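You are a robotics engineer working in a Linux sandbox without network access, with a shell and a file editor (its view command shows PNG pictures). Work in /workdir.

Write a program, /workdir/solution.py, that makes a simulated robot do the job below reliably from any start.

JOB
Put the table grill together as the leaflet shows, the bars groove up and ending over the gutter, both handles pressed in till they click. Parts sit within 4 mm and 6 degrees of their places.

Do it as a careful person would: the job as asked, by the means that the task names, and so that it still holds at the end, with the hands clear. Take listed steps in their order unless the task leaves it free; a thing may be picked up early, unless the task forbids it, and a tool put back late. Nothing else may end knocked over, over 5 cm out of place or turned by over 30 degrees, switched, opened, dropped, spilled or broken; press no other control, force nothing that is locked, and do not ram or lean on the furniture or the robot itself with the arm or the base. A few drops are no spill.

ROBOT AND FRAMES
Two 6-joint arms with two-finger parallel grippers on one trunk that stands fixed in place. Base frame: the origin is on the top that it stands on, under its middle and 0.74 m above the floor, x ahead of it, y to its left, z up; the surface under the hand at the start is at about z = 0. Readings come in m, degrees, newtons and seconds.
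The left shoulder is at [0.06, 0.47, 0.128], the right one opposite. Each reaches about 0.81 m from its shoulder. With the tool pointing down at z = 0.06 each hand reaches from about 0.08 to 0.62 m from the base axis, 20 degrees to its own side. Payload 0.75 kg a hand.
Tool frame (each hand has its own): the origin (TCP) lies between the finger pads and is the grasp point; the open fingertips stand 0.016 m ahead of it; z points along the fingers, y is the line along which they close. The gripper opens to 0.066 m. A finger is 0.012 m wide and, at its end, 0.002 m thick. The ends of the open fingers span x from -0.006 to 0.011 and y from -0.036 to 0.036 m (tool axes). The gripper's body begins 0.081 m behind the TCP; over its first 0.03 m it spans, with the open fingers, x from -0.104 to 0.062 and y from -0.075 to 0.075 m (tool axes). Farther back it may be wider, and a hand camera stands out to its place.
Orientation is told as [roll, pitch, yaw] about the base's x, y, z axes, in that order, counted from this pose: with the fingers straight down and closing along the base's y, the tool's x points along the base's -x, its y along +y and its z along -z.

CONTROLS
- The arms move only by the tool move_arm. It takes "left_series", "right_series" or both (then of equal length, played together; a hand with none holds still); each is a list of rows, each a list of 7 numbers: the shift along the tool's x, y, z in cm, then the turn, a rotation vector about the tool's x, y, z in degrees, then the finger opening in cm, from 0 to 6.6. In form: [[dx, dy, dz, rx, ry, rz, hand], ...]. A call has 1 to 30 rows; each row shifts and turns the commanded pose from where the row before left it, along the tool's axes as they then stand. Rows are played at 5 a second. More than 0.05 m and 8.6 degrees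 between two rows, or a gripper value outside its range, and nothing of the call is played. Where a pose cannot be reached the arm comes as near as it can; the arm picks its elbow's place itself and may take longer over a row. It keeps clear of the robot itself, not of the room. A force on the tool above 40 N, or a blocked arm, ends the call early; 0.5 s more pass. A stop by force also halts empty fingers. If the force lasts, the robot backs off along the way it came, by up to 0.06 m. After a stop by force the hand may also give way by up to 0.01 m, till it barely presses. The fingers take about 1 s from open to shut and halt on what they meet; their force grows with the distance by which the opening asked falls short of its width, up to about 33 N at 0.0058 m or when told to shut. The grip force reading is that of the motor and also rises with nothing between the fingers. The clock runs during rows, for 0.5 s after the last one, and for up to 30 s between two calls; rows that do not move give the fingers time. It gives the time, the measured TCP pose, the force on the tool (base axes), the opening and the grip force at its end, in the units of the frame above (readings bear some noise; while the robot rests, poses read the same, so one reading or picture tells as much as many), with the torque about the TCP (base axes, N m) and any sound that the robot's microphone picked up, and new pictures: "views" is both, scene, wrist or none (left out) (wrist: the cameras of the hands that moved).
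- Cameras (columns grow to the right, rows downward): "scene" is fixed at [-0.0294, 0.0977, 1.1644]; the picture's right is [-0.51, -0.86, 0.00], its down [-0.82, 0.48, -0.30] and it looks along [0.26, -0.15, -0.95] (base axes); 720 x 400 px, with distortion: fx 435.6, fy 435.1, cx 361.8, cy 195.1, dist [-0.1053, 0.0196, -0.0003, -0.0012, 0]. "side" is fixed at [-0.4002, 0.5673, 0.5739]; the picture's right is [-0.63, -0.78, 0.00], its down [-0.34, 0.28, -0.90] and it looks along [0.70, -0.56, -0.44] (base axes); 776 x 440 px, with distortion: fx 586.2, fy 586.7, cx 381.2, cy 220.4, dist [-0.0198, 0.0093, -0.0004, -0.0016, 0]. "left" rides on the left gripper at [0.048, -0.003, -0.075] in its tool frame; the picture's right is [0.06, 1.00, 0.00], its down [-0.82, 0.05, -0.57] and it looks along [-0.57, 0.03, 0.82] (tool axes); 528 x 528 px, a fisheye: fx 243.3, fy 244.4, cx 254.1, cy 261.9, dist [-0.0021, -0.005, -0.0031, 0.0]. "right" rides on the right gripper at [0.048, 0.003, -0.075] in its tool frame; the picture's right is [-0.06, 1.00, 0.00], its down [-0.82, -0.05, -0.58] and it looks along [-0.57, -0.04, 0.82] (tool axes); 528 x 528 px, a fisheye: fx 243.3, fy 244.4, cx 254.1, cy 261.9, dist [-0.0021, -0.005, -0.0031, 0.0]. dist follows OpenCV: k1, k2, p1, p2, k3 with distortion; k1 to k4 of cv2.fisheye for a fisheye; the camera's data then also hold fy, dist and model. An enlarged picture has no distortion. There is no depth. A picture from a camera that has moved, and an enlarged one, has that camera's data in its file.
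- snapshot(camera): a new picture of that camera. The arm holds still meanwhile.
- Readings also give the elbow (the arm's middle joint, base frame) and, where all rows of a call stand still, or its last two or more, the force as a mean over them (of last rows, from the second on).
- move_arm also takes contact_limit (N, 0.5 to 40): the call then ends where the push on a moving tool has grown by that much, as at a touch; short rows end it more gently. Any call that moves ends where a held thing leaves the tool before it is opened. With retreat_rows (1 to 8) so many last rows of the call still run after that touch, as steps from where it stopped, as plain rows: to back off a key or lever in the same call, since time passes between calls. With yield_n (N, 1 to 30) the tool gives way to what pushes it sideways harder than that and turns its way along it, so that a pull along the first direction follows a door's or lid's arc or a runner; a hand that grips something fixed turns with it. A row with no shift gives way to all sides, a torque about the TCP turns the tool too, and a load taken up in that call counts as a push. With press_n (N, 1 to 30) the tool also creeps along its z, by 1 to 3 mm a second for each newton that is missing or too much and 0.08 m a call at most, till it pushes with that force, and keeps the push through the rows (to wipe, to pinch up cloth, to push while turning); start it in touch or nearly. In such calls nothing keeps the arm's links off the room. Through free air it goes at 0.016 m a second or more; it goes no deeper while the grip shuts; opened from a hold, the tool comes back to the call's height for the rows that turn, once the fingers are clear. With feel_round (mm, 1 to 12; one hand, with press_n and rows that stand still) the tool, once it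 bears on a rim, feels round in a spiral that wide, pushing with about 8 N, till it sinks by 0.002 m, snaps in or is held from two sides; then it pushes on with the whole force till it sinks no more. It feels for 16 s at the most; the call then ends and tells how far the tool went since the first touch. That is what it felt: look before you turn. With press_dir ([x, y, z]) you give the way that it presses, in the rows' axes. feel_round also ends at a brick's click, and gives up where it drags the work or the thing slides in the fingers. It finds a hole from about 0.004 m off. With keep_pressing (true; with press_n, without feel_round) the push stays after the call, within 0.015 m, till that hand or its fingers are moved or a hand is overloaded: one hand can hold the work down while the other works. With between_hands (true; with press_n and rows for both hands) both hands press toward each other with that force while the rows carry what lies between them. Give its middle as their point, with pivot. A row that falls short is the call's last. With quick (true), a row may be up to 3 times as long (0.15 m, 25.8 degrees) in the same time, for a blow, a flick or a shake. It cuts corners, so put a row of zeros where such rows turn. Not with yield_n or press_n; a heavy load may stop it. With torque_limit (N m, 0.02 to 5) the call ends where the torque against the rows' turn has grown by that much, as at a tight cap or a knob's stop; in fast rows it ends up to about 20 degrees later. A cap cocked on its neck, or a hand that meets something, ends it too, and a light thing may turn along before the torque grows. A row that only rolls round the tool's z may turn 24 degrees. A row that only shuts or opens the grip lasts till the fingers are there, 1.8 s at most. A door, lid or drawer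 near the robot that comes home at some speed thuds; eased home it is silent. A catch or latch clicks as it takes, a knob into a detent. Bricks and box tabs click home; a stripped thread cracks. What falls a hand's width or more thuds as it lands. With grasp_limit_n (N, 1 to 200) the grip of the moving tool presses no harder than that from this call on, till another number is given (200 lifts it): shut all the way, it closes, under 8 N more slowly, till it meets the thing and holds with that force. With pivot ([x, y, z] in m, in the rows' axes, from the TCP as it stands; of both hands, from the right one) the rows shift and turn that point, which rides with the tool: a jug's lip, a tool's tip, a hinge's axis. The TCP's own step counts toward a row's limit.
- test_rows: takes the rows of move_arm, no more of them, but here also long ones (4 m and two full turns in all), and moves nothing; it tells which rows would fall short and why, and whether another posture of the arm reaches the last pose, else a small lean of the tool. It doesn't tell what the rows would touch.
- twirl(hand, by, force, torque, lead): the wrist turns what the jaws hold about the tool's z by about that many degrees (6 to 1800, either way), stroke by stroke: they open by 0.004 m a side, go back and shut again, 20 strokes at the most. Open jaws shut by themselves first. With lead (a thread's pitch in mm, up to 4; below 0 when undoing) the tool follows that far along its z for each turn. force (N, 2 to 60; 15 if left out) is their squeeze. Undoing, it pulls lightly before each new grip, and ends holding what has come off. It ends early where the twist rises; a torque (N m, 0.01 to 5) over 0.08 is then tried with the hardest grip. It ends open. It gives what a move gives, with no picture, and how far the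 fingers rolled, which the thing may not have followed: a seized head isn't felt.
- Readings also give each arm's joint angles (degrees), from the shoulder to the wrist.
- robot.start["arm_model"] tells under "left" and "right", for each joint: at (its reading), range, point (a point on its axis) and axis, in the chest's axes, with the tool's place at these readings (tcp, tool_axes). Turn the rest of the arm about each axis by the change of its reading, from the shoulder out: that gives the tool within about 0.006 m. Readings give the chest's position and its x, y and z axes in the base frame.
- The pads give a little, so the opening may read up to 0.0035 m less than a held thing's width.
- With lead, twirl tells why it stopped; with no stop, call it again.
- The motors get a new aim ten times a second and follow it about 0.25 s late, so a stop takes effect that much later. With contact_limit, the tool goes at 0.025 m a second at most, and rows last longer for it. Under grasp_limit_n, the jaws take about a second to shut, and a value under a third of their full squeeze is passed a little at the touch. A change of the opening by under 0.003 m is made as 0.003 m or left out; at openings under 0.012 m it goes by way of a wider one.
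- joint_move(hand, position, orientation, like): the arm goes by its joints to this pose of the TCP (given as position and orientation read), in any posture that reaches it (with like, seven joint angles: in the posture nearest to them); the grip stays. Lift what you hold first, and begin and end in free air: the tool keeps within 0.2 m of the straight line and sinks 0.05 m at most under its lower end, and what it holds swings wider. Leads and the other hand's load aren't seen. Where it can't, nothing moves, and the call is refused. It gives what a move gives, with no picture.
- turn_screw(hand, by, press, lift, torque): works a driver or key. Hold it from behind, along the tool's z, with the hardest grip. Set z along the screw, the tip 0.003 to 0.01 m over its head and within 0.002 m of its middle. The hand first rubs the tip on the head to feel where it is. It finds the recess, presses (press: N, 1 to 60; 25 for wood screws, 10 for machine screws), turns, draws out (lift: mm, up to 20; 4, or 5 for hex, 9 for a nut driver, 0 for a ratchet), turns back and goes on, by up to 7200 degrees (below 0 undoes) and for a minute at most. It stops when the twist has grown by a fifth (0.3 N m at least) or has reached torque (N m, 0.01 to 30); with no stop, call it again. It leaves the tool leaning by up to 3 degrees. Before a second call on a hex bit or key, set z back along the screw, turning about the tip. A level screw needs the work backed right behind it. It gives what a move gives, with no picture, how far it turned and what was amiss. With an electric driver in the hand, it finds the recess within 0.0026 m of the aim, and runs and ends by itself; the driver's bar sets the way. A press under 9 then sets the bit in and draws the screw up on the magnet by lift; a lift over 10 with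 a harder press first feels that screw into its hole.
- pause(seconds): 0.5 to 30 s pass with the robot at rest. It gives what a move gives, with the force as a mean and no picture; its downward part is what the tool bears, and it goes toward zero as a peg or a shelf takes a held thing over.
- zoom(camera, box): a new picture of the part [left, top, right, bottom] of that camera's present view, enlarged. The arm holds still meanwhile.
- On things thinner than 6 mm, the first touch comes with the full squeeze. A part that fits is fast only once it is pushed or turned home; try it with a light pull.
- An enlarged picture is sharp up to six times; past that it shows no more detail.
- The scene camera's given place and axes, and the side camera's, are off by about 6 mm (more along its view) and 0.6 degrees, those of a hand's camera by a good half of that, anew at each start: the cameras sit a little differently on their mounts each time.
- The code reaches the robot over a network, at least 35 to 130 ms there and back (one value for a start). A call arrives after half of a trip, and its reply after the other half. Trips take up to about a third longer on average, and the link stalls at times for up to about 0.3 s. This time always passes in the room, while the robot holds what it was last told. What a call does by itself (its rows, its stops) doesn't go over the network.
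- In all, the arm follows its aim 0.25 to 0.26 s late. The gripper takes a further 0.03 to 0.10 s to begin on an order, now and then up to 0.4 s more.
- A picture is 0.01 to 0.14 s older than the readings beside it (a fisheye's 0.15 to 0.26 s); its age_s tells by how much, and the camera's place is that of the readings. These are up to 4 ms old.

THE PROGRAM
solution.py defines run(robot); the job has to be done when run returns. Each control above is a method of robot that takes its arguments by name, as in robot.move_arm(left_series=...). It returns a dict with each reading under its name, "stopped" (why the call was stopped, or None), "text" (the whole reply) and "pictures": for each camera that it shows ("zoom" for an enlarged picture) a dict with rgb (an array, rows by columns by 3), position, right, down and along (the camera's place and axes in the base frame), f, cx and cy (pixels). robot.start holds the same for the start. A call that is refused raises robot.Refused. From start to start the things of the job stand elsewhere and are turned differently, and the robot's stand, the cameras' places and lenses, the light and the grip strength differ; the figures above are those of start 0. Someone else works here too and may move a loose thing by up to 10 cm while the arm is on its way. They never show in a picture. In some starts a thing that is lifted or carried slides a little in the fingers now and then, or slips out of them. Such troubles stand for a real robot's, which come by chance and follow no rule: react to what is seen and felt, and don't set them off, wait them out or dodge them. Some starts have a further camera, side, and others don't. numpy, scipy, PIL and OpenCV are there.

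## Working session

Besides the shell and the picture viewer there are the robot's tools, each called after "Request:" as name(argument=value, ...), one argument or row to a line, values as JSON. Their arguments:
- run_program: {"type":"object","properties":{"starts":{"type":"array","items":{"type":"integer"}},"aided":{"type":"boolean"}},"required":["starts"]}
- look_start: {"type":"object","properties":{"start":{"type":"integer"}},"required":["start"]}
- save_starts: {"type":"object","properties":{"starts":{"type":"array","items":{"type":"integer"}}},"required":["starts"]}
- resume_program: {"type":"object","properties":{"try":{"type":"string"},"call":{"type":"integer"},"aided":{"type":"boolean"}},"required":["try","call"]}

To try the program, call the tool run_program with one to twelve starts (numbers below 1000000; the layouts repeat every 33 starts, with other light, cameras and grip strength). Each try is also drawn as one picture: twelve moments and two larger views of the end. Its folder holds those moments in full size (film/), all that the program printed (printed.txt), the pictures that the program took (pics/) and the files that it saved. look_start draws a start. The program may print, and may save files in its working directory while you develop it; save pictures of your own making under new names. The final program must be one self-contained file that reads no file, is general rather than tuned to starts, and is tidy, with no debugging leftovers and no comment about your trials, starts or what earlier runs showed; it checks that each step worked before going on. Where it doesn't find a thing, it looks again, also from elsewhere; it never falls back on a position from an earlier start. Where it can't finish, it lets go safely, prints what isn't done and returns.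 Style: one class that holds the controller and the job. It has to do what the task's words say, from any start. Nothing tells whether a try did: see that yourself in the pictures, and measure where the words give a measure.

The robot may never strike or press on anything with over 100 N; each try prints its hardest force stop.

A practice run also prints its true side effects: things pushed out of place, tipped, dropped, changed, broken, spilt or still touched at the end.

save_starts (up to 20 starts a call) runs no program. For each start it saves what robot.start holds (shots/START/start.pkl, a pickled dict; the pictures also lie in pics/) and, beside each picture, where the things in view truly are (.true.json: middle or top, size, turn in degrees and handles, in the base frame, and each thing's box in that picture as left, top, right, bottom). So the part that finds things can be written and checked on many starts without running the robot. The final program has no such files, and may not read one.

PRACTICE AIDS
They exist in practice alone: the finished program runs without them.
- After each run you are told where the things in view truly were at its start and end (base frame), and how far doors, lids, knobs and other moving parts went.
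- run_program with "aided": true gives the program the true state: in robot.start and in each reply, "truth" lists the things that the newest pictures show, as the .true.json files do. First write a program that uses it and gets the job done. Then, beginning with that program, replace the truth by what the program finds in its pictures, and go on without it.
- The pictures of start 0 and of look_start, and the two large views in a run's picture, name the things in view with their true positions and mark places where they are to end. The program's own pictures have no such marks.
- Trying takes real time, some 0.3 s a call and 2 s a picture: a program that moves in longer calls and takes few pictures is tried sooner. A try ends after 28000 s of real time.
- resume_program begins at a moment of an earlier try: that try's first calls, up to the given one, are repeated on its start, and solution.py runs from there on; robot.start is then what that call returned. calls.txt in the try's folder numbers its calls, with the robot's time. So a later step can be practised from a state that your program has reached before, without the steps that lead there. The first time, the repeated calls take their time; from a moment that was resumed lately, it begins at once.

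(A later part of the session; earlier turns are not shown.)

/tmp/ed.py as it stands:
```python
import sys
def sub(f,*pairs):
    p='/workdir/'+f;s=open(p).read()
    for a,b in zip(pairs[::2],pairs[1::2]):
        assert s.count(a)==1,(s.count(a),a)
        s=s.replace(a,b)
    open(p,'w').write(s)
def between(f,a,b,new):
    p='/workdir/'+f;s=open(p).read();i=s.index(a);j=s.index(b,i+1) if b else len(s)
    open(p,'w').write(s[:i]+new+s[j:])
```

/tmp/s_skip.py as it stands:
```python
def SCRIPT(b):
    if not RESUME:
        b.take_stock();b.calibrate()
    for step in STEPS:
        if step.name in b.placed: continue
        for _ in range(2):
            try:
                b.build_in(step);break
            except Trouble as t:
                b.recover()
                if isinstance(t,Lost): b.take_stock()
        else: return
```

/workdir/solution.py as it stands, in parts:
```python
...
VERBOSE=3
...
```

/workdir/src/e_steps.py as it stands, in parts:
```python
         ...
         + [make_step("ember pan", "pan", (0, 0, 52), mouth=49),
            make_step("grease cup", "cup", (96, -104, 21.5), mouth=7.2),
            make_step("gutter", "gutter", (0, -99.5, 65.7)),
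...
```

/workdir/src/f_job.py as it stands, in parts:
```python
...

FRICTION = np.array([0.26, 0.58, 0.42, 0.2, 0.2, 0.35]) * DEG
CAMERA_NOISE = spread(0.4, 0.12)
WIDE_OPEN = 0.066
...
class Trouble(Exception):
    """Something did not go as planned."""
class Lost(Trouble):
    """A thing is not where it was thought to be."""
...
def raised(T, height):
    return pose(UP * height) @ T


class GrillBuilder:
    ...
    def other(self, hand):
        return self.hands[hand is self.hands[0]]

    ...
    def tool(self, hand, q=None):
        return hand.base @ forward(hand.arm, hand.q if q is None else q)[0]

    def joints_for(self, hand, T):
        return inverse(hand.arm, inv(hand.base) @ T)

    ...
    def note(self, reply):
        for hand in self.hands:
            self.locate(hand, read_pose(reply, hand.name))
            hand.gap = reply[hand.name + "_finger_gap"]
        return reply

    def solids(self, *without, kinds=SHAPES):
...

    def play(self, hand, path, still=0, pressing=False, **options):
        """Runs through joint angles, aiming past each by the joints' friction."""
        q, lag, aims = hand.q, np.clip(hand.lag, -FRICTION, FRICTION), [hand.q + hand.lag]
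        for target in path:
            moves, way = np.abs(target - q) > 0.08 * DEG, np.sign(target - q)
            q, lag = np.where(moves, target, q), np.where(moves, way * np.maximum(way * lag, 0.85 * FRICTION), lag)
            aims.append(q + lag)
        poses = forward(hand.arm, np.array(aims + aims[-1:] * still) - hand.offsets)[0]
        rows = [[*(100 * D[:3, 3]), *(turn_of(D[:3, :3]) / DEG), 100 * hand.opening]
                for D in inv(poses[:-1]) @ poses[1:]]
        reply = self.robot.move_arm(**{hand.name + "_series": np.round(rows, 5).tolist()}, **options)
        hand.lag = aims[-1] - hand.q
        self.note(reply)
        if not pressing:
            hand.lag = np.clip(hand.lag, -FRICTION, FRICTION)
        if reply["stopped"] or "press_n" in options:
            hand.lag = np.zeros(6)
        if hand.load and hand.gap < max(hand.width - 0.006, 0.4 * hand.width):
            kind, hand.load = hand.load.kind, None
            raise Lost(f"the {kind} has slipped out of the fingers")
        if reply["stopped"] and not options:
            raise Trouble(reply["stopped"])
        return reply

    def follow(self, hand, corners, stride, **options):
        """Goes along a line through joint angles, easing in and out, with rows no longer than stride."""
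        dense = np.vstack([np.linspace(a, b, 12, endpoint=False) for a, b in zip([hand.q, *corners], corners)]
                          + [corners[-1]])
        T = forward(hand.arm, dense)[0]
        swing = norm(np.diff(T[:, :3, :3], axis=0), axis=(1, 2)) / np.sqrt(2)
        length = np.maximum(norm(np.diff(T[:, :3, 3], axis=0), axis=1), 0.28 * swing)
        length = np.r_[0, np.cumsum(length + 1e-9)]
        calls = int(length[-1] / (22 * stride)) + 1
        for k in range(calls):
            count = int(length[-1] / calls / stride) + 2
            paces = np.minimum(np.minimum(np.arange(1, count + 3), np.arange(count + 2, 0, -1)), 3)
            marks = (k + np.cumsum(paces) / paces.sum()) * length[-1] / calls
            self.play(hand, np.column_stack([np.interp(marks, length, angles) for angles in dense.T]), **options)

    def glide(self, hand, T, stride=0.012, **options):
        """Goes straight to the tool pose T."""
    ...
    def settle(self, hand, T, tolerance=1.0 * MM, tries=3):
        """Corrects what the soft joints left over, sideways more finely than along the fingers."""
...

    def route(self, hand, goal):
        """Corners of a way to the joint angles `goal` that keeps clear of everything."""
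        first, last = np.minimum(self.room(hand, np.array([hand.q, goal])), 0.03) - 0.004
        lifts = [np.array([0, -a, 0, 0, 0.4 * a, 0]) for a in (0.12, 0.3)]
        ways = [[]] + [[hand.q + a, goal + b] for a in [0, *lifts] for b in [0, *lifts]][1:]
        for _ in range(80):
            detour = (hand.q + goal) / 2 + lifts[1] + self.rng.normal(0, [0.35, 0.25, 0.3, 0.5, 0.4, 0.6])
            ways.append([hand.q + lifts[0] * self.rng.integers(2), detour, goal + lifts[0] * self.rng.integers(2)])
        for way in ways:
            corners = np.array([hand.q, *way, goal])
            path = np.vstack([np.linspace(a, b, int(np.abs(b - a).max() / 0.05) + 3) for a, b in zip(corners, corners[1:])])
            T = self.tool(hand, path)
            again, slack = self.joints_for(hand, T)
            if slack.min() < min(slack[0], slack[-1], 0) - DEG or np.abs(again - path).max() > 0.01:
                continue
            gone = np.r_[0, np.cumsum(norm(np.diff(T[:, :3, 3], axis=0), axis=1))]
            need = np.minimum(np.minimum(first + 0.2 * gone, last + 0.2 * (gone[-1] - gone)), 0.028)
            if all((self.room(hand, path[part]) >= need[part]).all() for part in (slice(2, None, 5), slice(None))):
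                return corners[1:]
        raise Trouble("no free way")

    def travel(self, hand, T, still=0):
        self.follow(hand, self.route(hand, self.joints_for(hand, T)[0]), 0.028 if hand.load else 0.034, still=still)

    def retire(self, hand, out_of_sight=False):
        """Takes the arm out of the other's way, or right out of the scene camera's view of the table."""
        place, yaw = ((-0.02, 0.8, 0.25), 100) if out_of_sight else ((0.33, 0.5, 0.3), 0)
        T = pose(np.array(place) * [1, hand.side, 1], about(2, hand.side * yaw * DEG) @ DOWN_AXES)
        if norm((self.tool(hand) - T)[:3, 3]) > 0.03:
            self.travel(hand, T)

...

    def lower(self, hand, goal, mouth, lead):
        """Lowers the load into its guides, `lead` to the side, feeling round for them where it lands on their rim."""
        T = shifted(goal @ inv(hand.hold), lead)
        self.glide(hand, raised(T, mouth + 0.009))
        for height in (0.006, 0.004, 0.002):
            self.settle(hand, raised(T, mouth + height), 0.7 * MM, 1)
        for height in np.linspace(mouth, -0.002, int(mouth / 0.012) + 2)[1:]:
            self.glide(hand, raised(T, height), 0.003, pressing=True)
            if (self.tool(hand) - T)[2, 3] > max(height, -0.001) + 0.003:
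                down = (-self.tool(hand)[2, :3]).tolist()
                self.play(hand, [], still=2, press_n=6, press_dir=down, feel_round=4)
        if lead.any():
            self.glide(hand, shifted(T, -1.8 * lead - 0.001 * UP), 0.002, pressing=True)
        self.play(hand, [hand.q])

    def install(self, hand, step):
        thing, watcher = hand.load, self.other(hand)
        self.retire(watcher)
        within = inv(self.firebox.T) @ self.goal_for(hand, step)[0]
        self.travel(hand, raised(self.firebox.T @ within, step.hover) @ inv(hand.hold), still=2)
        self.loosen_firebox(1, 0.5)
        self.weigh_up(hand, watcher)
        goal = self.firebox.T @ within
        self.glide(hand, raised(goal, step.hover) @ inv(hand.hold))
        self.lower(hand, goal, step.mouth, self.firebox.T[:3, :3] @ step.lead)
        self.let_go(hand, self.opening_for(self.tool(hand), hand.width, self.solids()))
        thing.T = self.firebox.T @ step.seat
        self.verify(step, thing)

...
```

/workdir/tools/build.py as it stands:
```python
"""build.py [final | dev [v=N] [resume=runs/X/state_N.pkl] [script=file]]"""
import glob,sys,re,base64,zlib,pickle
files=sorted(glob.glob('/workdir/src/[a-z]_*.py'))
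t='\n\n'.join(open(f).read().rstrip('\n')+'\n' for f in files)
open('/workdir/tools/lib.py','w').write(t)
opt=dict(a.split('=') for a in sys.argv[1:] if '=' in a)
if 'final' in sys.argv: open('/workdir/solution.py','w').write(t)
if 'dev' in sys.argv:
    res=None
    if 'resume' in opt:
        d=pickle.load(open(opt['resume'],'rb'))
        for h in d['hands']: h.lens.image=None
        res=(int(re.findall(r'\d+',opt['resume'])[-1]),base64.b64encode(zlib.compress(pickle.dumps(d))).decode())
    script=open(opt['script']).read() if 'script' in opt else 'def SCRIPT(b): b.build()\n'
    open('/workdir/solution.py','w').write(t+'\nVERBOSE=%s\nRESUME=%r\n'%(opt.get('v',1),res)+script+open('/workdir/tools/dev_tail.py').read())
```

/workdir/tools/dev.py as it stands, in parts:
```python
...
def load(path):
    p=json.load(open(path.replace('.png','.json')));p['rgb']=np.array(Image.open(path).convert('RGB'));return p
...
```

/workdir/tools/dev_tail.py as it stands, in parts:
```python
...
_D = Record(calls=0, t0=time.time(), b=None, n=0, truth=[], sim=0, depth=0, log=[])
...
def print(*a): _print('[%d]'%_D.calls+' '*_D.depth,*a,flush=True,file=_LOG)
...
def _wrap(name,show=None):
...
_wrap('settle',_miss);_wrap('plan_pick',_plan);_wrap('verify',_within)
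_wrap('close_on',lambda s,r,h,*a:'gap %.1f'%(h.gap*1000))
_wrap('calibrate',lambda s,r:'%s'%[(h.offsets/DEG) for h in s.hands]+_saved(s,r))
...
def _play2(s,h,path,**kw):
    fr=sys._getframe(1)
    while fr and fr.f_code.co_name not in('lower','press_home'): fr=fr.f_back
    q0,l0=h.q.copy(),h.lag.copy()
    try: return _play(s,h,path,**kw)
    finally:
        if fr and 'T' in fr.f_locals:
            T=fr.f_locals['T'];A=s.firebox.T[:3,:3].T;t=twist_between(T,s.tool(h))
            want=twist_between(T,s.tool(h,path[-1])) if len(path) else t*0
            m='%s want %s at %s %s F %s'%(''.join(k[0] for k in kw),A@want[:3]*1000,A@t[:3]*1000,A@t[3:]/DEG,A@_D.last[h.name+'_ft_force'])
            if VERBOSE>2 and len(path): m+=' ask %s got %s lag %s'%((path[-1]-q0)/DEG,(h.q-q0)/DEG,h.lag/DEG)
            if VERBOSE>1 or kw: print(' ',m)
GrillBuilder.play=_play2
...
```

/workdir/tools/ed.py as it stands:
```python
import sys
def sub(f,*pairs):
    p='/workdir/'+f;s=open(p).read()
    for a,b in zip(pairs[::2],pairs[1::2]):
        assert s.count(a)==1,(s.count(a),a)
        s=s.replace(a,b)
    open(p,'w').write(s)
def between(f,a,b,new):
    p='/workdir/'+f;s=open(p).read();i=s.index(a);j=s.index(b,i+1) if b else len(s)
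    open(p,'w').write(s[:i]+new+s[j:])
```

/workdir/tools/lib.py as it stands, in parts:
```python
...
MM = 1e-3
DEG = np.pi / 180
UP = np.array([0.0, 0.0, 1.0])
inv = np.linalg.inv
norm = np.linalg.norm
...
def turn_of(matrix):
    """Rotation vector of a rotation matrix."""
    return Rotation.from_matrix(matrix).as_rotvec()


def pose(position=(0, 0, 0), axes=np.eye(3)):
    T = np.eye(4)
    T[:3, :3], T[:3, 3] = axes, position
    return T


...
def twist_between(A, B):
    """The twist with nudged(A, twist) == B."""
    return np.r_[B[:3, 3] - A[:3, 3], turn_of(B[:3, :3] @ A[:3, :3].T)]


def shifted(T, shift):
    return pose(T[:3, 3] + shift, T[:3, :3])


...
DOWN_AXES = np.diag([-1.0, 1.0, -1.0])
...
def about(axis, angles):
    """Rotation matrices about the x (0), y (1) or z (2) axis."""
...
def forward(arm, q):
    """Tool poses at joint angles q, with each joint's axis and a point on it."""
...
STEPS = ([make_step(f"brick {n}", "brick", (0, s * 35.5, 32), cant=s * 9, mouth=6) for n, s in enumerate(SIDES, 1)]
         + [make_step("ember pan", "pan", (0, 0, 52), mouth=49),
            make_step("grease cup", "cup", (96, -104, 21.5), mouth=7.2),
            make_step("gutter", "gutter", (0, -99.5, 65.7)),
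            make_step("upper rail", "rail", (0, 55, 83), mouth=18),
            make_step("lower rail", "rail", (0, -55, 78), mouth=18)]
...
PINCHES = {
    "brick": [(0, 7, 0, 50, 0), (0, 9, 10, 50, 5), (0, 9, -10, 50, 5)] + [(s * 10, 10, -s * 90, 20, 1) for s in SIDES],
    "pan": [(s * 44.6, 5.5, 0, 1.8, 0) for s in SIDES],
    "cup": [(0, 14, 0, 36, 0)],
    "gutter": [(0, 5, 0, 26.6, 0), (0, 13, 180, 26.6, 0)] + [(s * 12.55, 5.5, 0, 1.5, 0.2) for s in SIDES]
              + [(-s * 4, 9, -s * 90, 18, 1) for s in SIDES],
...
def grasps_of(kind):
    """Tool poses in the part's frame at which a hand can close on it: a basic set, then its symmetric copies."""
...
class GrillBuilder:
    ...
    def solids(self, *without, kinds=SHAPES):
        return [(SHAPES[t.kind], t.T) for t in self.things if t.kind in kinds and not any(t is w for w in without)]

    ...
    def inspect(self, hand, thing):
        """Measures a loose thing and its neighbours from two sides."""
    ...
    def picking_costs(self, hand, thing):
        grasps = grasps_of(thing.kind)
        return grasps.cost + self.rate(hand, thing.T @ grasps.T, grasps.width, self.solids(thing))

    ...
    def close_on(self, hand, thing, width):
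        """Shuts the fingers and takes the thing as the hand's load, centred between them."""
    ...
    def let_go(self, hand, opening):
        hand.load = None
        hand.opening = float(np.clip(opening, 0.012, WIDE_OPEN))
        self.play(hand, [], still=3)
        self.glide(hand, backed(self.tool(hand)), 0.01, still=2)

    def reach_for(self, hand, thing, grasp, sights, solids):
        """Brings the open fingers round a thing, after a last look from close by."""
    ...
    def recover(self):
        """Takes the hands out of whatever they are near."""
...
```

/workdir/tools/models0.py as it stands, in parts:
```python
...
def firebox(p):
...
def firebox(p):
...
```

View /tmp/m20a.png

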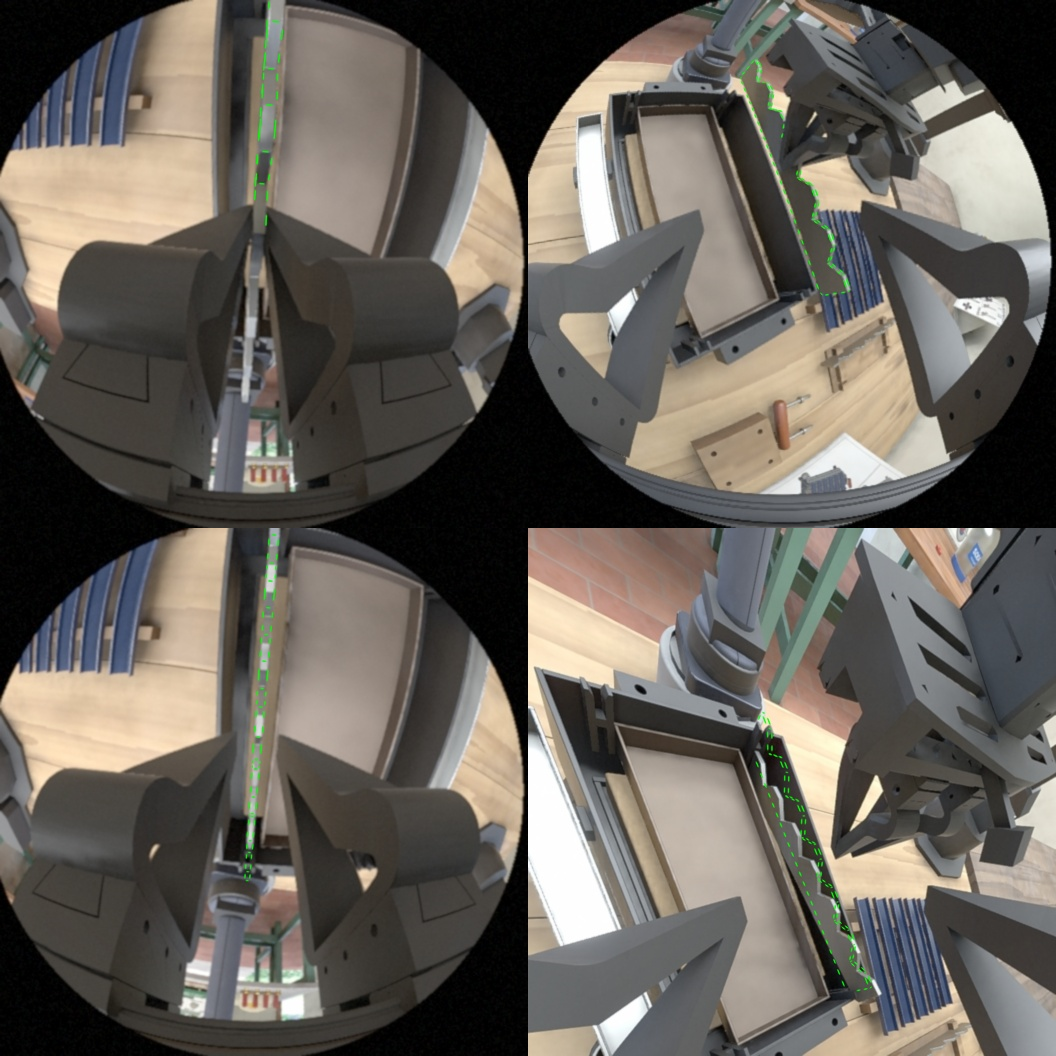

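```bash
cd /workdir
cat > /tmp/e1.py <<'EOF'
import sys; sys.path.insert(0,'/workdir/tools')
from ed import *
f='src/f_job.py'
between(f,'    def play(self','    def follow(self','''    def send(self, hand, aims, still=0, **options):
        """Gives the joints one aim after another."""
        aims = [hand.q + hand.lag, *aims]
        poses = forward(hand.arm, np.array(aims + aims[-1:] * still) - hand.offsets)[0]
        rows = [[*(100 * D[:3, 3]), *(turn_of(D[:3, :3]) / DEG), 100 * hand.opening]
                for D in inv(poses[:-1]) @ poses[1:]]
        reply = self.robot.move_arm(**{hand.name + "_series": np.round(rows, 5).tolist()}, **options)
        hand.lag = aims[-1] - hand.q
        self.note(reply)
        if reply["stopped"] or "press_n" in options:
            hand.lag = np.zeros(6)
        if hand.load and hand.gap < max(hand.width - 0.006, 0.4 * hand.width):
            kind, hand.load = hand.load.kind, None
            raise Lost(f"the {kind} has slipped out of the fingers")
        if reply["stopped"] and not options:
            raise Trouble(reply["stopped"])

    def play(self, hand, path, unload=False, **options):
        """Runs through joint angles, aiming past each by the joints' friction. To unload is to give up a push."""
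        q, lag, aims = hand.q, np.clip(hand.lag, -FRICTION, FRICTION), []
        if not unload:
            hand.lag = lag
        for target in path:
            moves, way = np.abs(target - q) > 0.08 * DEG, np.sign(target - q)
            q, lag = np.where(moves, target, q), np.where(moves, way * np.maximum(way * lag, 0.85 * FRICTION), lag)
            aims.append(q + lag)
        self.send(hand, aims, **options)

''')
sub(f,'''    def route(self, hand, goal):''','''    def creep(self, hand, T, tolerance, tries):
        """Comes very near to T by aims that stay within the friction, under which the joints creep and don't jerk."""
        hand.lag, bias = np.clip(hand.lag, -FRICTION, FRICTION), np.zeros(6)
        for _ in range(tries):
            if norm(twist_between(self.tool(hand), T) * [1, 1, 0.5, 0.03, 0.03, 0.06]) < tolerance:
                break
            before = hand.q
            urge = np.clip((self.joints_for(hand, T)[0] - hand.q) / CREEP, -1, 1)
            self.send(hand, [hand.q + FRICTION * (0.8 * urge + bias)], still=5)
            bias += 0.25 * np.clip(urge - 1.5 * (hand.q - before) / CREEP, -1, 1)

    def route(self, hand, goal):''','''CAMERA_NOISE =''','''CREEP = np.array([0.05, 0.08, 0.12, 0.12, 0.12, 0.15]) * DEG
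CAMERA_NOISE =''',
'''            hand.gap = reply[hand.name + "_finger_gap"]
        return reply
''','''            hand.gap, hand.force = reply[hand.name + "_finger_gap"], np.array(reply[hand.name + "_ft_force"])
''')
EOF
python3 /tmp/e1.py; cat > /tmp/s_servo.py <<'EOF'
def SCRIPT(b):
    rec=[];res=[]
    op=b.send
    def send(hand,aims,**kw):
        q0,l0,T0=hand.q.copy(),hand.lag.copy(),b.tool(hand)
        r=op(hand,aims,**kw)
        rec.append((hand.name,len(aims),kw.get('still',0),q0,l0,np.array(aims[-1]) if len(aims) else q0+l0,hand.q.copy(),hand.lag.copy(),b.tool(hand)))
        return r
    b.send=send
    rng=np.random.default_rng(1)
    for h in b.hands:
        b.retire(b.other(h));n=0
        while n<6:
            T=pose(b.firebox.T[:3,3]+[rng.uniform(-.1,.1),rng.uniform(-.1,.1),.16],about(2,rng.uniform(-2,2))@about(1,rng.uniform(-.5,.5))@DOWN_AXES)
            if min(b.joints_for(h,X)[1] for X in(T,raised(T,.04)))<.1: continue
            n+=1
            b.travel(h,raised(T,.04))
            b.glide(h,raised(T,.005),.008);k=len(rec)
            b.settle(h,raised(T,.001),.001,2);k2=len(rec)
            b.creep(h,T,.0003,10);m=twist_between(T,b.tool(h));k3=len(rec)
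            b.creep(h,raised(T,-.0015),.0003,5);m2=twist_between(T,b.tool(h))
            s=' '.join('%s%.1f'%('|' if i in(k2,k3) else '',norm((rec[i][-1]-T)[:2,3])*1000) for i in range(k-1,len(rec)))
            print(h.name[0],s,m[:3]*1000,'then',m2[:3]*1000,m2[3:]/DEG)
    pickle.dump(rec,open('rec.pkl','wb'))
EOF
python3 tools/build.py dev v=1 resume=runs/014_start0/state_0053.pkl script=/tmp/s_servo.py
```

```text
(no output)
```

Request:
resume_program(
  try="014_start0",
  call=53,
)

```text
start 0: the program ran to its end; ended at 488 s after 206 calls; force stops 0; side effects: none; picture: runs/021_start0/film.png
truly, at the start (base frame, m): grill firebox middle [0.232, -0.052, 0.051], turned 10.0 degrees; fire brick middle [0.289, -0.236, 0.01], turned -3.0 degrees; fire brick middle [0.167, -0.317, 0.01], turned 0.0 degrees; ember pan middle [0.338, -0.515, 0.01], turned -50.0 degrees; grease cup middle [0.438, -0.044, 0.017], turned 95.0 degrees; grease gutter middle [0.557, -0.311, 0.009], turned -108.0 degrees; notched rail middle [0.46, 0.25, 0.02], turned -90.0 degrees; notched rail middle [0.546, 0.283, 0.015], turned -74.0 degrees; grooved grill bar middle [0.438, 0.437, 0.009], turned -89.0 degrees; grooved grill bar middle [0.315, 0.307, 0.019], turned -90.0 degrees; grooved grill bar middle [0.315, 0.269, 0.019], turned -90.0 degrees; grooved grill bar middle [0.315, 0.231, 0.019], turned -90.0 degrees; grooved grill bar middle [0.315, 0.193, 0.019], turned -90.0 degrees; grooved grill bar middle [0.315, 0.155, 0.019], turned -90.0 degrees; wooden grill handle middle [0.522, 0.06, 0.007], turned 81.0 degrees; wooden grill handle middle [0.584, -0.125, 0.011], turned -119.0 degrees
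truly, at the end (base frame, m): grill firebox middle [0.232, -0.052, 0.051], turned 10.0 degrees; fire brick middle [0.289, -0.236, 0.01], turned -3.0 degrees; fire brick middle [0.167, -0.317, 0.01], turned 0.0 degrees; ember pan middle [0.338, -0.515, 0.01], turned -50.0 degrees; grease cup middle [0.438, -0.044, 0.017], turned 95.0 degrees; grease gutter middle [0.557, -0.311, 0.009], turned -108.0 degrees; notched rail middle [0.46, 0.25, 0.02], turned -90.0 degrees; notched rail middle [0.546, 0.283, 0.015], turned -74.0 degrees; grooved grill bar middle [0.438, 0.437, 0.009], turned -89.0 degrees; grooved grill bar middle [0.315, 0.307, 0.019], turned -90.0 degrees; grooved grill bar middle [0.315, 0.269, 0.019], turned -90.0 degrees; grooved grill bar middle [0.315, 0.231, 0.019], turned -90.0 degrees; grooved grill bar middle [0.315, 0.193, 0.019], turned -90.0 degrees; grooved grill bar middle [0.315, 0.155, 0.019], turned -90.0 degrees; wooden grill handle middle [0.522, 0.06, 0.007], turned 81.0 degrees; wooden grill handle middle [0.584, -0.125, 0.011], turned -119.0 degrees
```

```bash
cd /workdir && cut -c1-190 runs/021_start0/dev.txt; cat > /tmp/an.py <<'EOF'
import pickle,numpy as np,sys
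np.set_printoptions(precision=2,suppress=True,linewidth=220)
rec=pickle.load(open(sys.argv[1]+'/rec.pkl','rb'));D=np.pi/180
for name,k,still,q0,l0,aim,q1,l1,T in rec[22:42]:
    print(still,' | '.join('%5.2f %5.2f'%((aim-q0)[j]/D,(q1-q0)[j]/D) for j in range(6)))
EOF
python3 /tmp/an.py runs/021_start0
```

```text
[72] l 4.7 2.1 1.3 |1.3 0.4 0.9 0.8 0.7 0.7 1.5 1.1 1.3 0.4 |0.2 0.4 0.7 0.8 0.8 [ 0.2 -0.4 -0. ] then [ 0.6 -0.6 -1.7] [-0.2 -0.1 -0.2]
[86] l 1.0 0.9 |1.1 0.6 0.4 0.5 0.4 0.2 |0.5 0.8 1.1 0.8 0.6 [0.1 0.2 0.3] then [-0.1  0.6 -1.8] [ 0.2 -0.1  0. ]
[104] l 2.2 0.6 |1.6 2.1 2.1 2.1 2.0 1.9 1.8 1.5 0.6 0.1 |1.1 2.2 1.9 1.9 2.1 [0.  0.1 0.1] then [-0.6  2.  -0.7] [0.3 0.1 0.1]
[122] l 0.3 0.6 |1.5 1.6 1.0 0.7 0.6 0.6 0.6 0.7 0.7 0.6 |0.5 0.9 1.1 0.5 0.5 [-0.5 -0.4 -0.2] then [-0.4  0.3 -1.7] [ 0.1  0.2 -0. ]
[141] l 3.2 1.1 1.0 |0.8 1.7 1.6 1.9 1.0 1.2 1.3 1.5 1.5 1.6 |1.2 0.6 0.6 0.8 0.6 [ 1.  -1.2 -0.3] then [ 0.6  0.2 -1.2] [ 0.1 -0.2 -0.2]
[160] l 3.5 1.3 0.8 |0.7 0.3 0.1 0.2 0.4 0.4 0.9 0.8 1.2 0.9 |0.2 0.1 0.7 1.8 1.8 [-0.  -0.9 -0. ] then [ 0.4  1.8 -6. ] [ 0.9 -0.1  0.1]
[179] r 5.2 1.0 0.5 |0.8 0.8 0.8 0.8 1.1 1.1 1.7 1.8 1.9 2.0 |1.0 0.6 0.3 0.2 [ 0.5  2.  -0.4] then [ 0.2 -0.  -1.2] [-0.1 -0.2  0. ]
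[198] r 1.5 1.1 1.1 |1.3 1.2 0.6 0.6 0.5 0.5 1.1 1.1 1.2 1.1 |0.2 0.3 1.2 1.2 1.1 [0.4 1.1 1.3] then [ 0.5 -1.  -2.7] [-0.2 -0.1 -0. ]
[216] r 1.1 0.8 |0.6 0.5 0.4 0.3 0.7 0.5 0.8 0.7 0.5 0.2 |0.7 0.2 0.4 0.3 0.4 [ 0.1 -0.2  0.1] then [-0.1 -0.3 -1.2] [-0.2  0.1  0. ]
[227] r 2.4 0.6 |0.3 0.2 0.1 |0.4 0.5 0.6 1.4 0.1 [ 0.  -0.1  0.3] then [ 0.  -0.1 -1.1] [-0.1 -0.2  0. ]
[246] r 0.9 1.3 1.1 |1.0 0.5 0.9 1.1 1.1 0.9 0.9 1.4 1.4 1.5 |0.8 0.7 0.5 0.7 0.6 [1.1 1.1 0.6] then [ 0.1 -0.6 -1.5] [-0.1 -0.  -0.1]
[259] r 1.0 0.8 |1.0 0.9 0.5 0.4 0.2 |0.2 0.4 0.7 0.4 0.9 [ 0.2 -0.1  0. ] then [ 0.  -0.9 -1.7] [-0.1  0.   0.2]
[259] END sim 488 real 282
5  0.21 -0.00 |  0.46  0.11 |  0.34  0.16 | -0.04 -0.10 | -0.01  0.23 | -0.05 -0.00
5  0.27  0.02 | -0.26 -0.05 | -0.01  0.08 |  0.15  0.06 | -0.21 -0.33 | -0.06  0.02
5  0.30  0.00 |  0.10 -0.02 | -0.32  0.03 |  0.07  0.02 |  0.13 -0.01 | -0.14 -0.10
5  0.36  0.02 |  0.31  0.00 | -0.49 -0.01 |  0.03 -0.01 |  0.20 -0.09 |  0.11  0.12
5  0.31  0.06 |  0.39 -0.02 | -0.54 -0.03 |  0.04 -0.03 |  0.26  0.25 | -0.20 -0.04
5 -0.00 -0.01 |  0.65  0.04 | -0.46 -0.07 |  0.10  0.03 | -0.02  0.02 | -0.13 -0.12
5 -0.06 -0.03 |  0.29 -0.01 |  0.34  0.54 |  0.01  0.00 | -0.16 -0.52 |  0.14 -0.02
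5  0.11 -0.04 |  0.48  0.02 | -0.44 -0.03 |  0.01  0.09 |  0.21  0.13 |  0.25 -0.07
5  0.31  0.07 |  0.43  0.07 | -0.51 -0.13 | -0.16 -0.08 |  0.09  0.25 |  0.43  0.18
5 -0.03 -0.02 | -0.10  0.01 | -0.42 -0.09 | -0.04  0.13 | -0.19 -0.01 |  0.07 -0.05
5  0.08 -0.06 | -0.26 -0.05 | -0.16  0.04 | -0.24  0.03 | -0.24 -0.09 |  0.21 -0.06
0 16.24 15.96 |  8.28  7.58 | -21.30 -20.35 |  9.24  8.54 | 22.82 22.29 | -59.62 -59.14
0  0.26  0.05 | -1.14 -0.05 |  7.94  7.04 |  0.70  0.35 | -6.96 -6.81 | -2.09 -1.78
0  0.21  0.10 | -1.11 -0.46 |  1.56  1.07 |  0.33  0.00 | -0.80 -0.60 | -0.41 -0.09
5 -0.21 -0.03 | -0.46 -0.19 |  0.34  0.25 |  0.16  0.43 | -0.16 -0.05 | -0.14 -0.25
5 -0.21 -0.02 |  0.31 -0.02 |  0.23  0.15 | -0.21  0.19 | -0.18 -0.19 |  0.37 -0.04
5 -0.24  0.02 |  0.54 -0.01 | -0.04  0.03 | -0.26 -0.04 | -0.09 -0.14 |  0.45  0.12
5 -0.30 -0.02 |  0.69  0.03 | -0.13 -0.01 | -0.29 -0.00 |  0.15  0.30 |  0.36 -0.02
5 -0.33 -0.01 |  0.55 -0.00 | -0.09  0.02 | -0.33 -0.00 | -0.13 -0.03 |  0.48  0.08
5 -0.34 -0.01 |  0.61 -0.01 | -0.15  0.04 | -0.38  0.00 | -0.16 -0.03 |  0.33 -0.01
```

```bash
cd /workdir && cat > /tmp/e1.py <<'EOF'
import sys; sys.path.insert(0,'/workdir/tools')
from ed import *
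f='src/f_job.py'
between(f,'    def send(self','    def follow(self','''    def play(self, hand, path, still=0, unload=False, **options):
        """Runs through joint angles, aiming past each by the joints' friction. To unload is to give up a push."""
        q, lag = hand.q, np.clip(hand.lag, -FRICTION, FRICTION)
        aims = [q + (hand.lag if unload else lag)]
        for target in path:
            moves, way = np.abs(target - q) > 0.08 * DEG, np.sign(target - q)
            q, lag = np.where(moves, target, q), np.where(moves, way * np.maximum(way * lag, 0.85 * FRICTION), lag)
            aims.append(q + lag)
        poses = forward(hand.arm, np.array(aims + aims[-1:] * still) - hand.offsets)[0]
        rows = [[*(100 * D[:3, 3]), *(turn_of(D[:3, :3]) / DEG), 100 * hand.opening]
                for D in inv(poses[:-1]) @ poses[1:]]
        reply = self.robot.move_arm(**{hand.name + "_series": np.round(rows, 5).tolist()}, **options)
        hand.lag = aims[-1] - hand.q
        self.note(reply)
        if reply["stopped"] or options:
            hand.lag = np.zeros(6)
        if hand.load and hand.gap < max(hand.width - 0.006, 0.4 * hand.width):
            kind, hand.load = hand.load.kind, None
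            raise Lost(f"the {kind} has slipped out of the fingers")
        if reply["stopped"] and not options:
            raise Trouble(reply["stopped"])
        return reply

''')
between(f,'    def creep(self','    def route(self','')
sub(f,'''CREEP = np.array([0.05, 0.08, 0.12, 0.12, 0.12, 0.15]) * DEG
''','',"FRICTION = np.array([0.26, 0.58, 0.42, 0.2, 0.2, 0.35])","FRICTION = np.array([0.3, 0.65, 0.46, 0.22, 0.18, 0.35])")
between(f,'    def lower(self','    def install(self','''    def sink(self, hand, T):
        """Goes down toward T till the hand is borne up, and gives the height at which that was."""
        free, height = hand.force[2], (self.tool(hand) - T)[2, 3]
        for _ in range(12):
            before = height
            self.glide(hand, raised(T, max(height - 0.007, -0.002)), 0.003)
            height = (self.tool(hand) - T)[2, 3]
            if height < 0.0005 or (hand.force[2] - free > 6 and before - height < 0.005):
                break
        return height

    def lower(self, hand, goal, mouth, lead):
        """Lowers the load into its guides, `lead` to the side. Where it lands on their rim, it lifts and tries anew."""
        T, height = shifted(goal @ inv(hand.hold), lead), mouth
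        for attempt in range(12):
            aim = shifted(T, [*self.rng.normal(0, min(attempt, 6) * 0.12 * MM, 2), 0])
            self.glide(hand, raised(aim, height + 0.009), unload=attempt > 0)
            for above in (0.006, 0.004, 0.0025):
                now = (self.tool(hand) - T)[2, 3]
                self.settle(hand, raised(aim, min(height + above, max(now - 0.001, height + 0.001))), 0.5 * MM, 1)
            height = self.sink(hand, aim)
            if height < 0.0022:
                break
        else:
            raise Trouble(f"the {hand.load.kind} does not go down")
        if lead.any():
            self.glide(hand, shifted(T, -1.8 * lead - 0.001 * UP), 0.002, unload=True)
        self.play(hand, [hand.q], unload=True)

''')
sub('src/e_steps.py','(96, -104, 21.5), mouth=7.2','(96, -104, 22.8), mouth=6')
sub('tools/dev_tail.py',"if VERBOSE>1 or kw: print(' ',m)","if VERBOSE>2 or kw.get('press_n') or (VERBOSE>1 and sys._getframe(3).f_code.co_name=='sink'): print(' ',m)",
"            if VERBOSE>2 and len(path)","            if VERBOSE>3 and len(path)",
"_wrap('close_on'","_wrap('sink',lambda s,r,h,T:'%.1f'%(r*1000));_wrap('close_on'")
EOF
python3 /tmp/e1.py; python3 tools/build.py dev v=2 resume=runs/020_start0/state_0254.pkl script=/tmp/s_skip.py
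```

```text
(no output)
```

Request:
resume_program(
  try="020_start0",
  call=254,
  aided=true,
)

```text
start 0: the program ran to its end; ended at 796 s after 162 calls; force stops 0; side effects: none; picture: runs/022_start0/film.png
truly, at the start (base frame, m): grill firebox middle [0.232, -0.052, 0.051], turned 10.0 degrees; fire brick middle [0.289, -0.236, 0.01], turned -3.0 degrees; fire brick middle [0.167, -0.317, 0.01], turned 0.0 degrees; ember pan middle [0.338, -0.515, 0.01], turned -50.0 degrees; grease cup middle [0.438, -0.044, 0.017], turned 95.0 degrees; grease gutter middle [0.557, -0.311, 0.009], turned -108.0 degrees; notched rail middle [0.46, 0.25, 0.02], turned -90.0 degrees; notched rail middle [0.546, 0.283, 0.015], turned -74.0 degrees; grooved grill bar middle [0.438, 0.437, 0.009], turned -89.0 degrees; grooved grill bar middle [0.315, 0.307, 0.019], turned -90.0 degrees; grooved grill bar middle [0.315, 0.269, 0.019], turned -90.0 degrees; grooved grill bar middle [0.315, 0.231, 0.019], turned -90.0 degrees; grooved grill bar middle [0.315, 0.193, 0.019], turned -90.0 degrees; grooved grill bar middle [0.315, 0.155, 0.019], turned -90.0 degrees; wooden grill handle middle [0.522, 0.06, 0.007], turned 81.0 degrees; wooden grill handle middle [0.584, -0.125, 0.011], turned -119.0 degrees
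truly, at the end (base frame, m): grill firebox middle [0.232, -0.052, 0.051], turned 10.0 degrees; fire brick middle [0.235, -0.064, 0.042], turned 10.0 degrees; fire brick middle [0.221, 0.007, 0.042], turned -170.0 degrees; ember pan middle [0.226, -0.031, 0.062], turned 10.0 degrees; grease gutter middle [0.246, -0.127, 0.075], turned -170.0 degrees; notched rail middle [0.237, -0.083, 0.093], turned 10.0 degrees; notched rail middle [0.218, 0.024, 0.098], turned -170.0 degrees; grooved grill bar middle [0.428, 0.202, 0.012], turned -7.0 degrees; grooved grill bar middle [0.315, 0.307, 0.019], turned -90.0 degrees; grooved grill bar middle [0.315, 0.269, 0.019], turned -90.0 degrees; grooved grill bar middle [0.315, 0.231, 0.019], turned -90.0 degrees; grooved grill bar middle [0.315, 0.193, 0.019], turned -90.0 degrees; grooved grill bar middle [0.316, 0.155, 0.019], turned -90.0 degrees; wooden grill handle middle [0.522, 0.06, 0.007], turned 81.0 degrees; wooden grill handle middle [0.584, -0.125, 0.011], turned -119.0 degrees
```

```bash
cd /workdir && cut -c1-150 runs/022_start0/dev.txt | grep -v "fit reach_for" | head -120
```

```text
[254] pick upper rail
[261]    fit refit/rail n=2 sup 0.83/0.83/0.80 firm 0.79 cnt 183 d [-0.6 -1.3 -0.4] [-0.9  2.3  0.1] truth-fit [-0.7 -1.6  0.6]  others [0.84, 0.36, 0
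[261]  plan_pick rail upper rail left cost 0.0 at [ 0.  0. 25.] z [ 0. -0. -1.]
[271]  close_on left rail gap 3.4
[272] install left upper rail
[278]    fit weigh_up/rail n=2 sup 0.80/0.72/0.81 firm 0.77 cnt 112 d [1.1 1.8 0.5] [-0.1  0.2 -0.5] truth-fit [-0.3 -1.5 -0.5]  others [0.8, 0.8]
[284]     want [-0.  -0.   7.2] at [-1.7  2.5  4.3] [0.7 0.4 0. ] F [ 1.2 -0.2 -0.3]
[285]     want [ 0.  0. -2.] at [-1.8  2.2  0.4] [0.5 0.3 0.1] F [-1.6  5.1 11.5]
[285]  sink left 0.4
[291]    fit verify/rail n=2 sup 0.86/0.78/0.92 firm 0.82 cnt 185 d [-0.3 -0.7  0.3] [-0.4 -0.1 -0. ] truth-fit [-1.2 -1.9 -0.3]  others 
[291]  verify upper rail rail off seat [-0.4 -0.6  0.3] [-0.4 -0.  -0. ]
[291] build_in upper rail saved t=563 real 327
[291] pick lower rail
[298]    fit refit/rail n=2 sup 0.83/0.81/0.84 firm 0.78 cnt 170 d [-1.7 -1.7  4.4] [-0.3  1.3 -0.2] truth-fit [-0.7 -1.7  0.1]  others [0.85, 0.34, 0
[298]  plan_pick rail lower rail left cost 9.5 at [-38.   0.  25.] z [ 0. -0. -1.]
[308]  close_on left rail gap 3.7
[309] hand_over left 
[315]    fit weigh_up/rail n=2 sup 0.74/0.70/0.74 firm 0.70 cnt 125 d [0.5 0.8 1.5] [ 0.4 -0.   0.1] truth-fit [-0.5 -1.6 -0.8]  others [0.73, 0.74]
[326]  close_on right rail gap 3.7
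[330] install right lower rail
[336]    fit weigh_up/rail n=2 sup 0.79/0.76/0.78 firm 0.76 cnt 131 d [-2.7  1.8 -1.2] [-1.   0.1  0. ] truth-fit [-1.2 -1.2  0.3]  others [0.79, 0.78
[342]     want [-0.  -0.  13.7] at [-0.3 -1.2 13. ] [-0.3  0.  -0. ] F [ 0.3  0.  -1. ]
[343]     want [-0. -0.  6.] at [-0.6 -1.5  5.4] [-0.4  0.1 -0.1] F [-0.6 -0.9 -0.2]
[344]     want [ 0.   0.  -1.6] at [ 0.5 -1.3  0.4] [-0.1 -0.5 -0. ] F [-2.5 -3.9  6.5]
[344]  sink right 0.4
[350]    fit verify/rail n=2 sup 0.83/0.85/0.79 firm 0.75 cnt 180 d [-0.1  1.2  0.1] [1.1 0.1 0.1] truth-fit [-0.8 -2.3 -0.1]  others 
[350]  verify lower rail rail off seat [0.1 1.2 0.1] [ 1.1 -0.1  0.1]
[350] build_in lower rail saved t=675 real 481
[350] pick bar 1
[356]    fit refit/bar n=2 sup 0.60/0.53/0.70 firm 0.58 cnt 301 d [ 1.   1.1 -1.9] [ 4.7 -0.5  0.4] truth-fit [-1.4 -1.8  0.9]  others [0.56, 0.45, 0.
[356]  plan_pick bar bar 1 left cost 0.1 at [-1.4 -0.  24.3] z [ 0.2  0.  -1. ]
[363]  close_on left bar gap 23.7
[364] install left bar 1
[365]    TEXT ['heard: thud', 'stopped in row 17 (left hand): the held thing left the tool; the commanded pose is now the measured one']
[365]  TROUBLE the bar has slipped out of the fingers ['install', 'travel', 'follow', '_play2', 'play']
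[365] recover 
[367] take_stock 
[381] pick bar 1
[389]    fit refit/bar n=2 sup 0.78/0.77/0.79 firm 0.78 cnt 279 d [-2.6 -1.6 10. ] [-2.1  0.7  0. ] truth-fit [-0.7 -1.9 -0.2]  others [0.78, 0.87, 0.
[389]  plan_pick bar bar 1 left cost 1.2 at [20.   0.  23.5] z [ 0. -0. -1.]
[399]  close_on left bar gap 23.4
[400]    TEXT ['stopped in row 8 (left hand): the held thing left the tool; the commanded pose is now the measured one']
[400]  TROUBLE the bar has slipped out of the fingers ['pick', 'glide', 'follow', '_play2', 'play']
[400] recover 
[402] take_stock 
[416] END sim 795 real 624
```

```bash
cd /workdir && ls runs/022_start0/*.jpg runs/022_start0/film | tr '\n' ' '; sed -n '100,150p' runs/022_start0/calls.txt | tr '\n' ';' | cut -c1-300; grep "reach_for/bar" runs/022_start0/dev.txt | cut -c1-150; python3 tools/mont.py /tmp/m22a.png 3 0.7 runs/022_start0/o0356*.jpg runs/022_start0/o0389*.jpg >/dev/null 2>&1; cat tools/mont.py
```

```text
runs/022_start0/o0261_refit_rail.jpg runs/022_start0/o0265_reach_for_rail.jpg runs/022_start0/o0278_weigh_up_rail.jpg runs/022_start0/o0291_verify_rail.jpg runs/022_start0/o0298_refit_rail.jpg runs/022_start0/o0302_reach_for_rail.jpg runs/022_start0/o0315_weigh_up_rail.jpg runs/022_start0/o0320_reach_for_rail.jpg runs/022_start0/o0336_weigh_up_rail.jpg runs/022_start0/o0350_verify_rail.jpg runs/022_start0/o0356_refit_bar.jpg runs/022_start0/o0360_reach_for_bar.jpg runs/022_start0/o0389_refit_bar.jpg runs/022_start0/o0393_reach_for_bar.jpg  runs/022_start0/film: 00_286s.png 01_320s.png 02_360s.png 03_400s.png 04_446s.png 05_498s.png 06_525s.png 07_583s.png 08_647s.png 09_721s.png 10_768s.png 11_796s.png 100 206.2 s move_arm;101 211.2 s move_arm;102 211.3 s snapshot;103 211.4 s zoom;104 211.5 s snapshot;105 214.3 s move_arm;106 214.3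 s snapshot;107 216.2 s move_arm;108 218.3 s move_arm;109 219.1 s move_arm;110 219.9 s move_arm;111 221.5 s move_arm;112 222.8 s move_arm;113 225.6 s move_arm;114 230.6 
[360]    fit reach_for/bar n=1 sup 0.63/0.63 firm 0.62 cnt 140 d [0.4 0.2 0.7] [ 0.4  0.9 -0.5] truth-fit [-2.  -2.   0.2]  others 
[393]    fit reach_for/bar n=1 sup 0.80/0.79 firm 0.79 cnt 159 d [-0.   0.3  0.2] [ 1.3  0.  -0.1] truth-fit [-0.6 -2.  -0.4]  others 
import sys
from PIL import Image
def mont(files,out,cols=2,scale=1.0):
    ims=[Image.open(f).convert('RGB') if isinstance(f,str) else Image.fromarray(f) for f in files]
    ims=[i.resize((int(i.width*scale),int(i.height*scale)),Image.LANCZOS) for i in ims]
    w=max(i.width for i in ims);h=max(i.height for i in ims)
    rows=(len(ims)+cols-1)//cols
    M=Image.new('RGB',(w*cols,h*rows))
    for k,i in enumerate(ims): M.paste(i,((k%cols)*w,(k//cols)*h))
    M.save(out)
if __name__=='__main__':
    mont(sys.argv[4:],sys.argv[1],int(sys.argv[2]),float(sys.argv[3]))
```

```bash
cd /workdir && python3 tools/mont.py /tmp/m22b.png 1 0.9 runs/022_start0/o0356*.jpg runs/022_start0/o0389*.jpg
```

```text
(no output)
```

View /tmp/m22b.png

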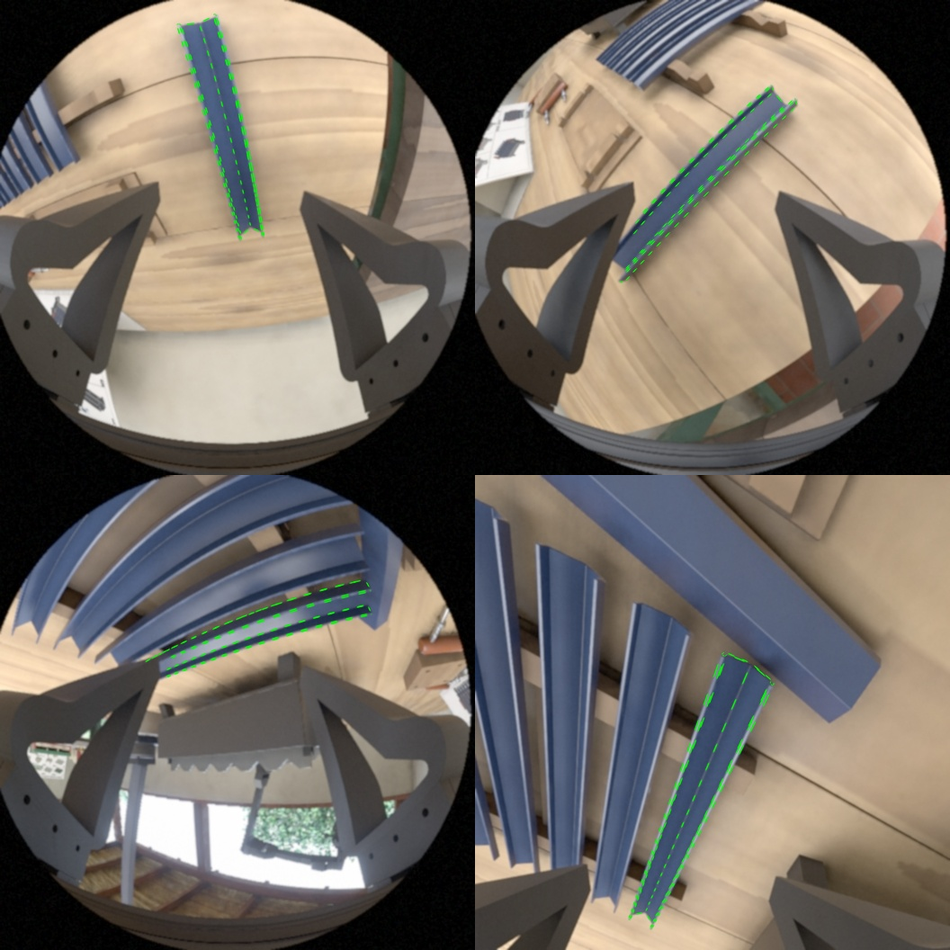

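```bash
cd /workdir && cat > /tmp/s_bar.py <<'EOF'
def SCRIPT(b):
    h=b.hands[0];step=STEPS[7]
    bars=sorted([t for t in b.things if t.kind=='bar'],key=lambda t:t.T[1,3])
    for n,(z,lim) in enumerate([(7.5,200),(7.5,200),(2,200),(7.5,15),(2,200)]):
        PINCHES['bar']=[(0,z,0,24,0)];grasps_of.cache_clear()
        thing=bars[n]
        try:
            s=b.inspect(h,thing);T0=thing.T.copy()
            k=b.picking_costs(h,thing).argmin()
            b.reach_for(h,thing,k,s,b.solids(thing))
            b.robot.move_arm(left_series=[[0,0,0,0,0,0,100*h.opening]],grasp_limit_n=lim)
            b.close_on(h,thing,.024);T=b.tool(h)
            def log(t): print(t,'gap %.1f grip %.1f'%(h.gap*1000,_D.last['left_grip_force']))
            b.play(h,[],still=3);log('closed')
            b.glide(h,raised(T,.03),.008);log('lifted')
            if n in(0,2):
                p=b.robot.zoom(camera='left',box=[190,140,330,280])['pictures']['zoom'];cv2.imwrite('z%d.png'%n,p['rgb'][...,::-1])
            for k in range(3):
                b.glide(h,raised(T,.10),.028);b.glide(h,raised(T,.03),.028);log('shaken')
            b.glide(h,raised(T,.001),.005);b.let_go(h,.032)
        except Trouble as e:
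            print('FAIL',e);b.recover()
EOF
python3 tools/build.py dev v=1 resume=runs/022_start0/state_0350.pkl script=/tmp/s_bar.py
```

```text
(no output)
```

Request:
resume_program(
  try="022_start0",
  call=350,
)

```text
start 0: the program ran to its end; ended at 906 s after 142 calls; force stops 0; side effects: none; picture: runs/023_start0/film.png
truly, at the start (base frame, m): grill firebox middle [0.232, -0.052, 0.051], turned 10.0 degrees; fire brick middle [0.289, -0.236, 0.01], turned -3.0 degrees; fire brick middle [0.167, -0.317, 0.01], turned 0.0 degrees; ember pan middle [0.338, -0.515, 0.01], turned -50.0 degrees; grease cup middle [0.438, -0.044, 0.017], turned 95.0 degrees; grease gutter middle [0.557, -0.311, 0.009], turned -108.0 degrees; notched rail middle [0.46, 0.25, 0.02], turned -90.0 degrees; notched rail middle [0.546, 0.283, 0.015], turned -74.0 degrees; grooved grill bar middle [0.438, 0.437, 0.009], turned -89.0 degrees; grooved grill bar middle [0.315, 0.307, 0.019], turned -90.0 degrees; grooved grill bar middle [0.315, 0.269, 0.019], turned -90.0 degrees; grooved grill bar middle [0.315, 0.231, 0.019], turned -90.0 degrees; grooved grill bar middle [0.315, 0.193, 0.019], turned -90.0 degrees; grooved grill bar middle [0.315, 0.155, 0.019], turned -90.0 degrees; wooden grill handle middle [0.522, 0.06, 0.007], turned 81.0 degrees; wooden grill handle middle [0.584, -0.125, 0.011], turned -119.0 degrees
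truly, at the end (base frame, m): grill firebox middle [0.232, -0.052, 0.051], turned 10.0 degrees; fire brick middle [0.235, -0.064, 0.042], turned 10.0 degrees; fire brick middle [0.221, 0.007, 0.042], turned -170.0 degrees; ember pan middle [0.226, -0.031, 0.062], turned 10.0 degrees; grease cup middle [0.34, -0.117, 0.039], turned 103.0 degrees; grease gutter middle [0.246, -0.127, 0.075], turned -170.0 degrees; notched rail middle [0.237, -0.083, 0.093], turned 10.0 degrees; notched rail middle [0.218, 0.024, 0.098], turned -170.0 degrees; grooved grill bar middle [0.438, 0.437, 0.009], turned -89.0 degrees; grooved grill bar middle [0.315, 0.307, 0.019], turned -90.0 degrees; grooved grill bar middle [0.315, 0.269, 0.019], turned -90.0 degrees; grooved grill bar middle [0.316, 0.231, 0.019], turned -90.0 degrees; grooved grill bar middle [0.316, 0.193, 0.019], turned -90.0 degrees; grooved grill bar middle [0.315, 0.155, 0.019], turned -90.0 degrees; wooden grill handle middle [0.522, 0.06, 0.007], turned 81.0 degrees; wooden grill handle middle [0.584, -0.125, 0.011], turned -119.0 degrees
```

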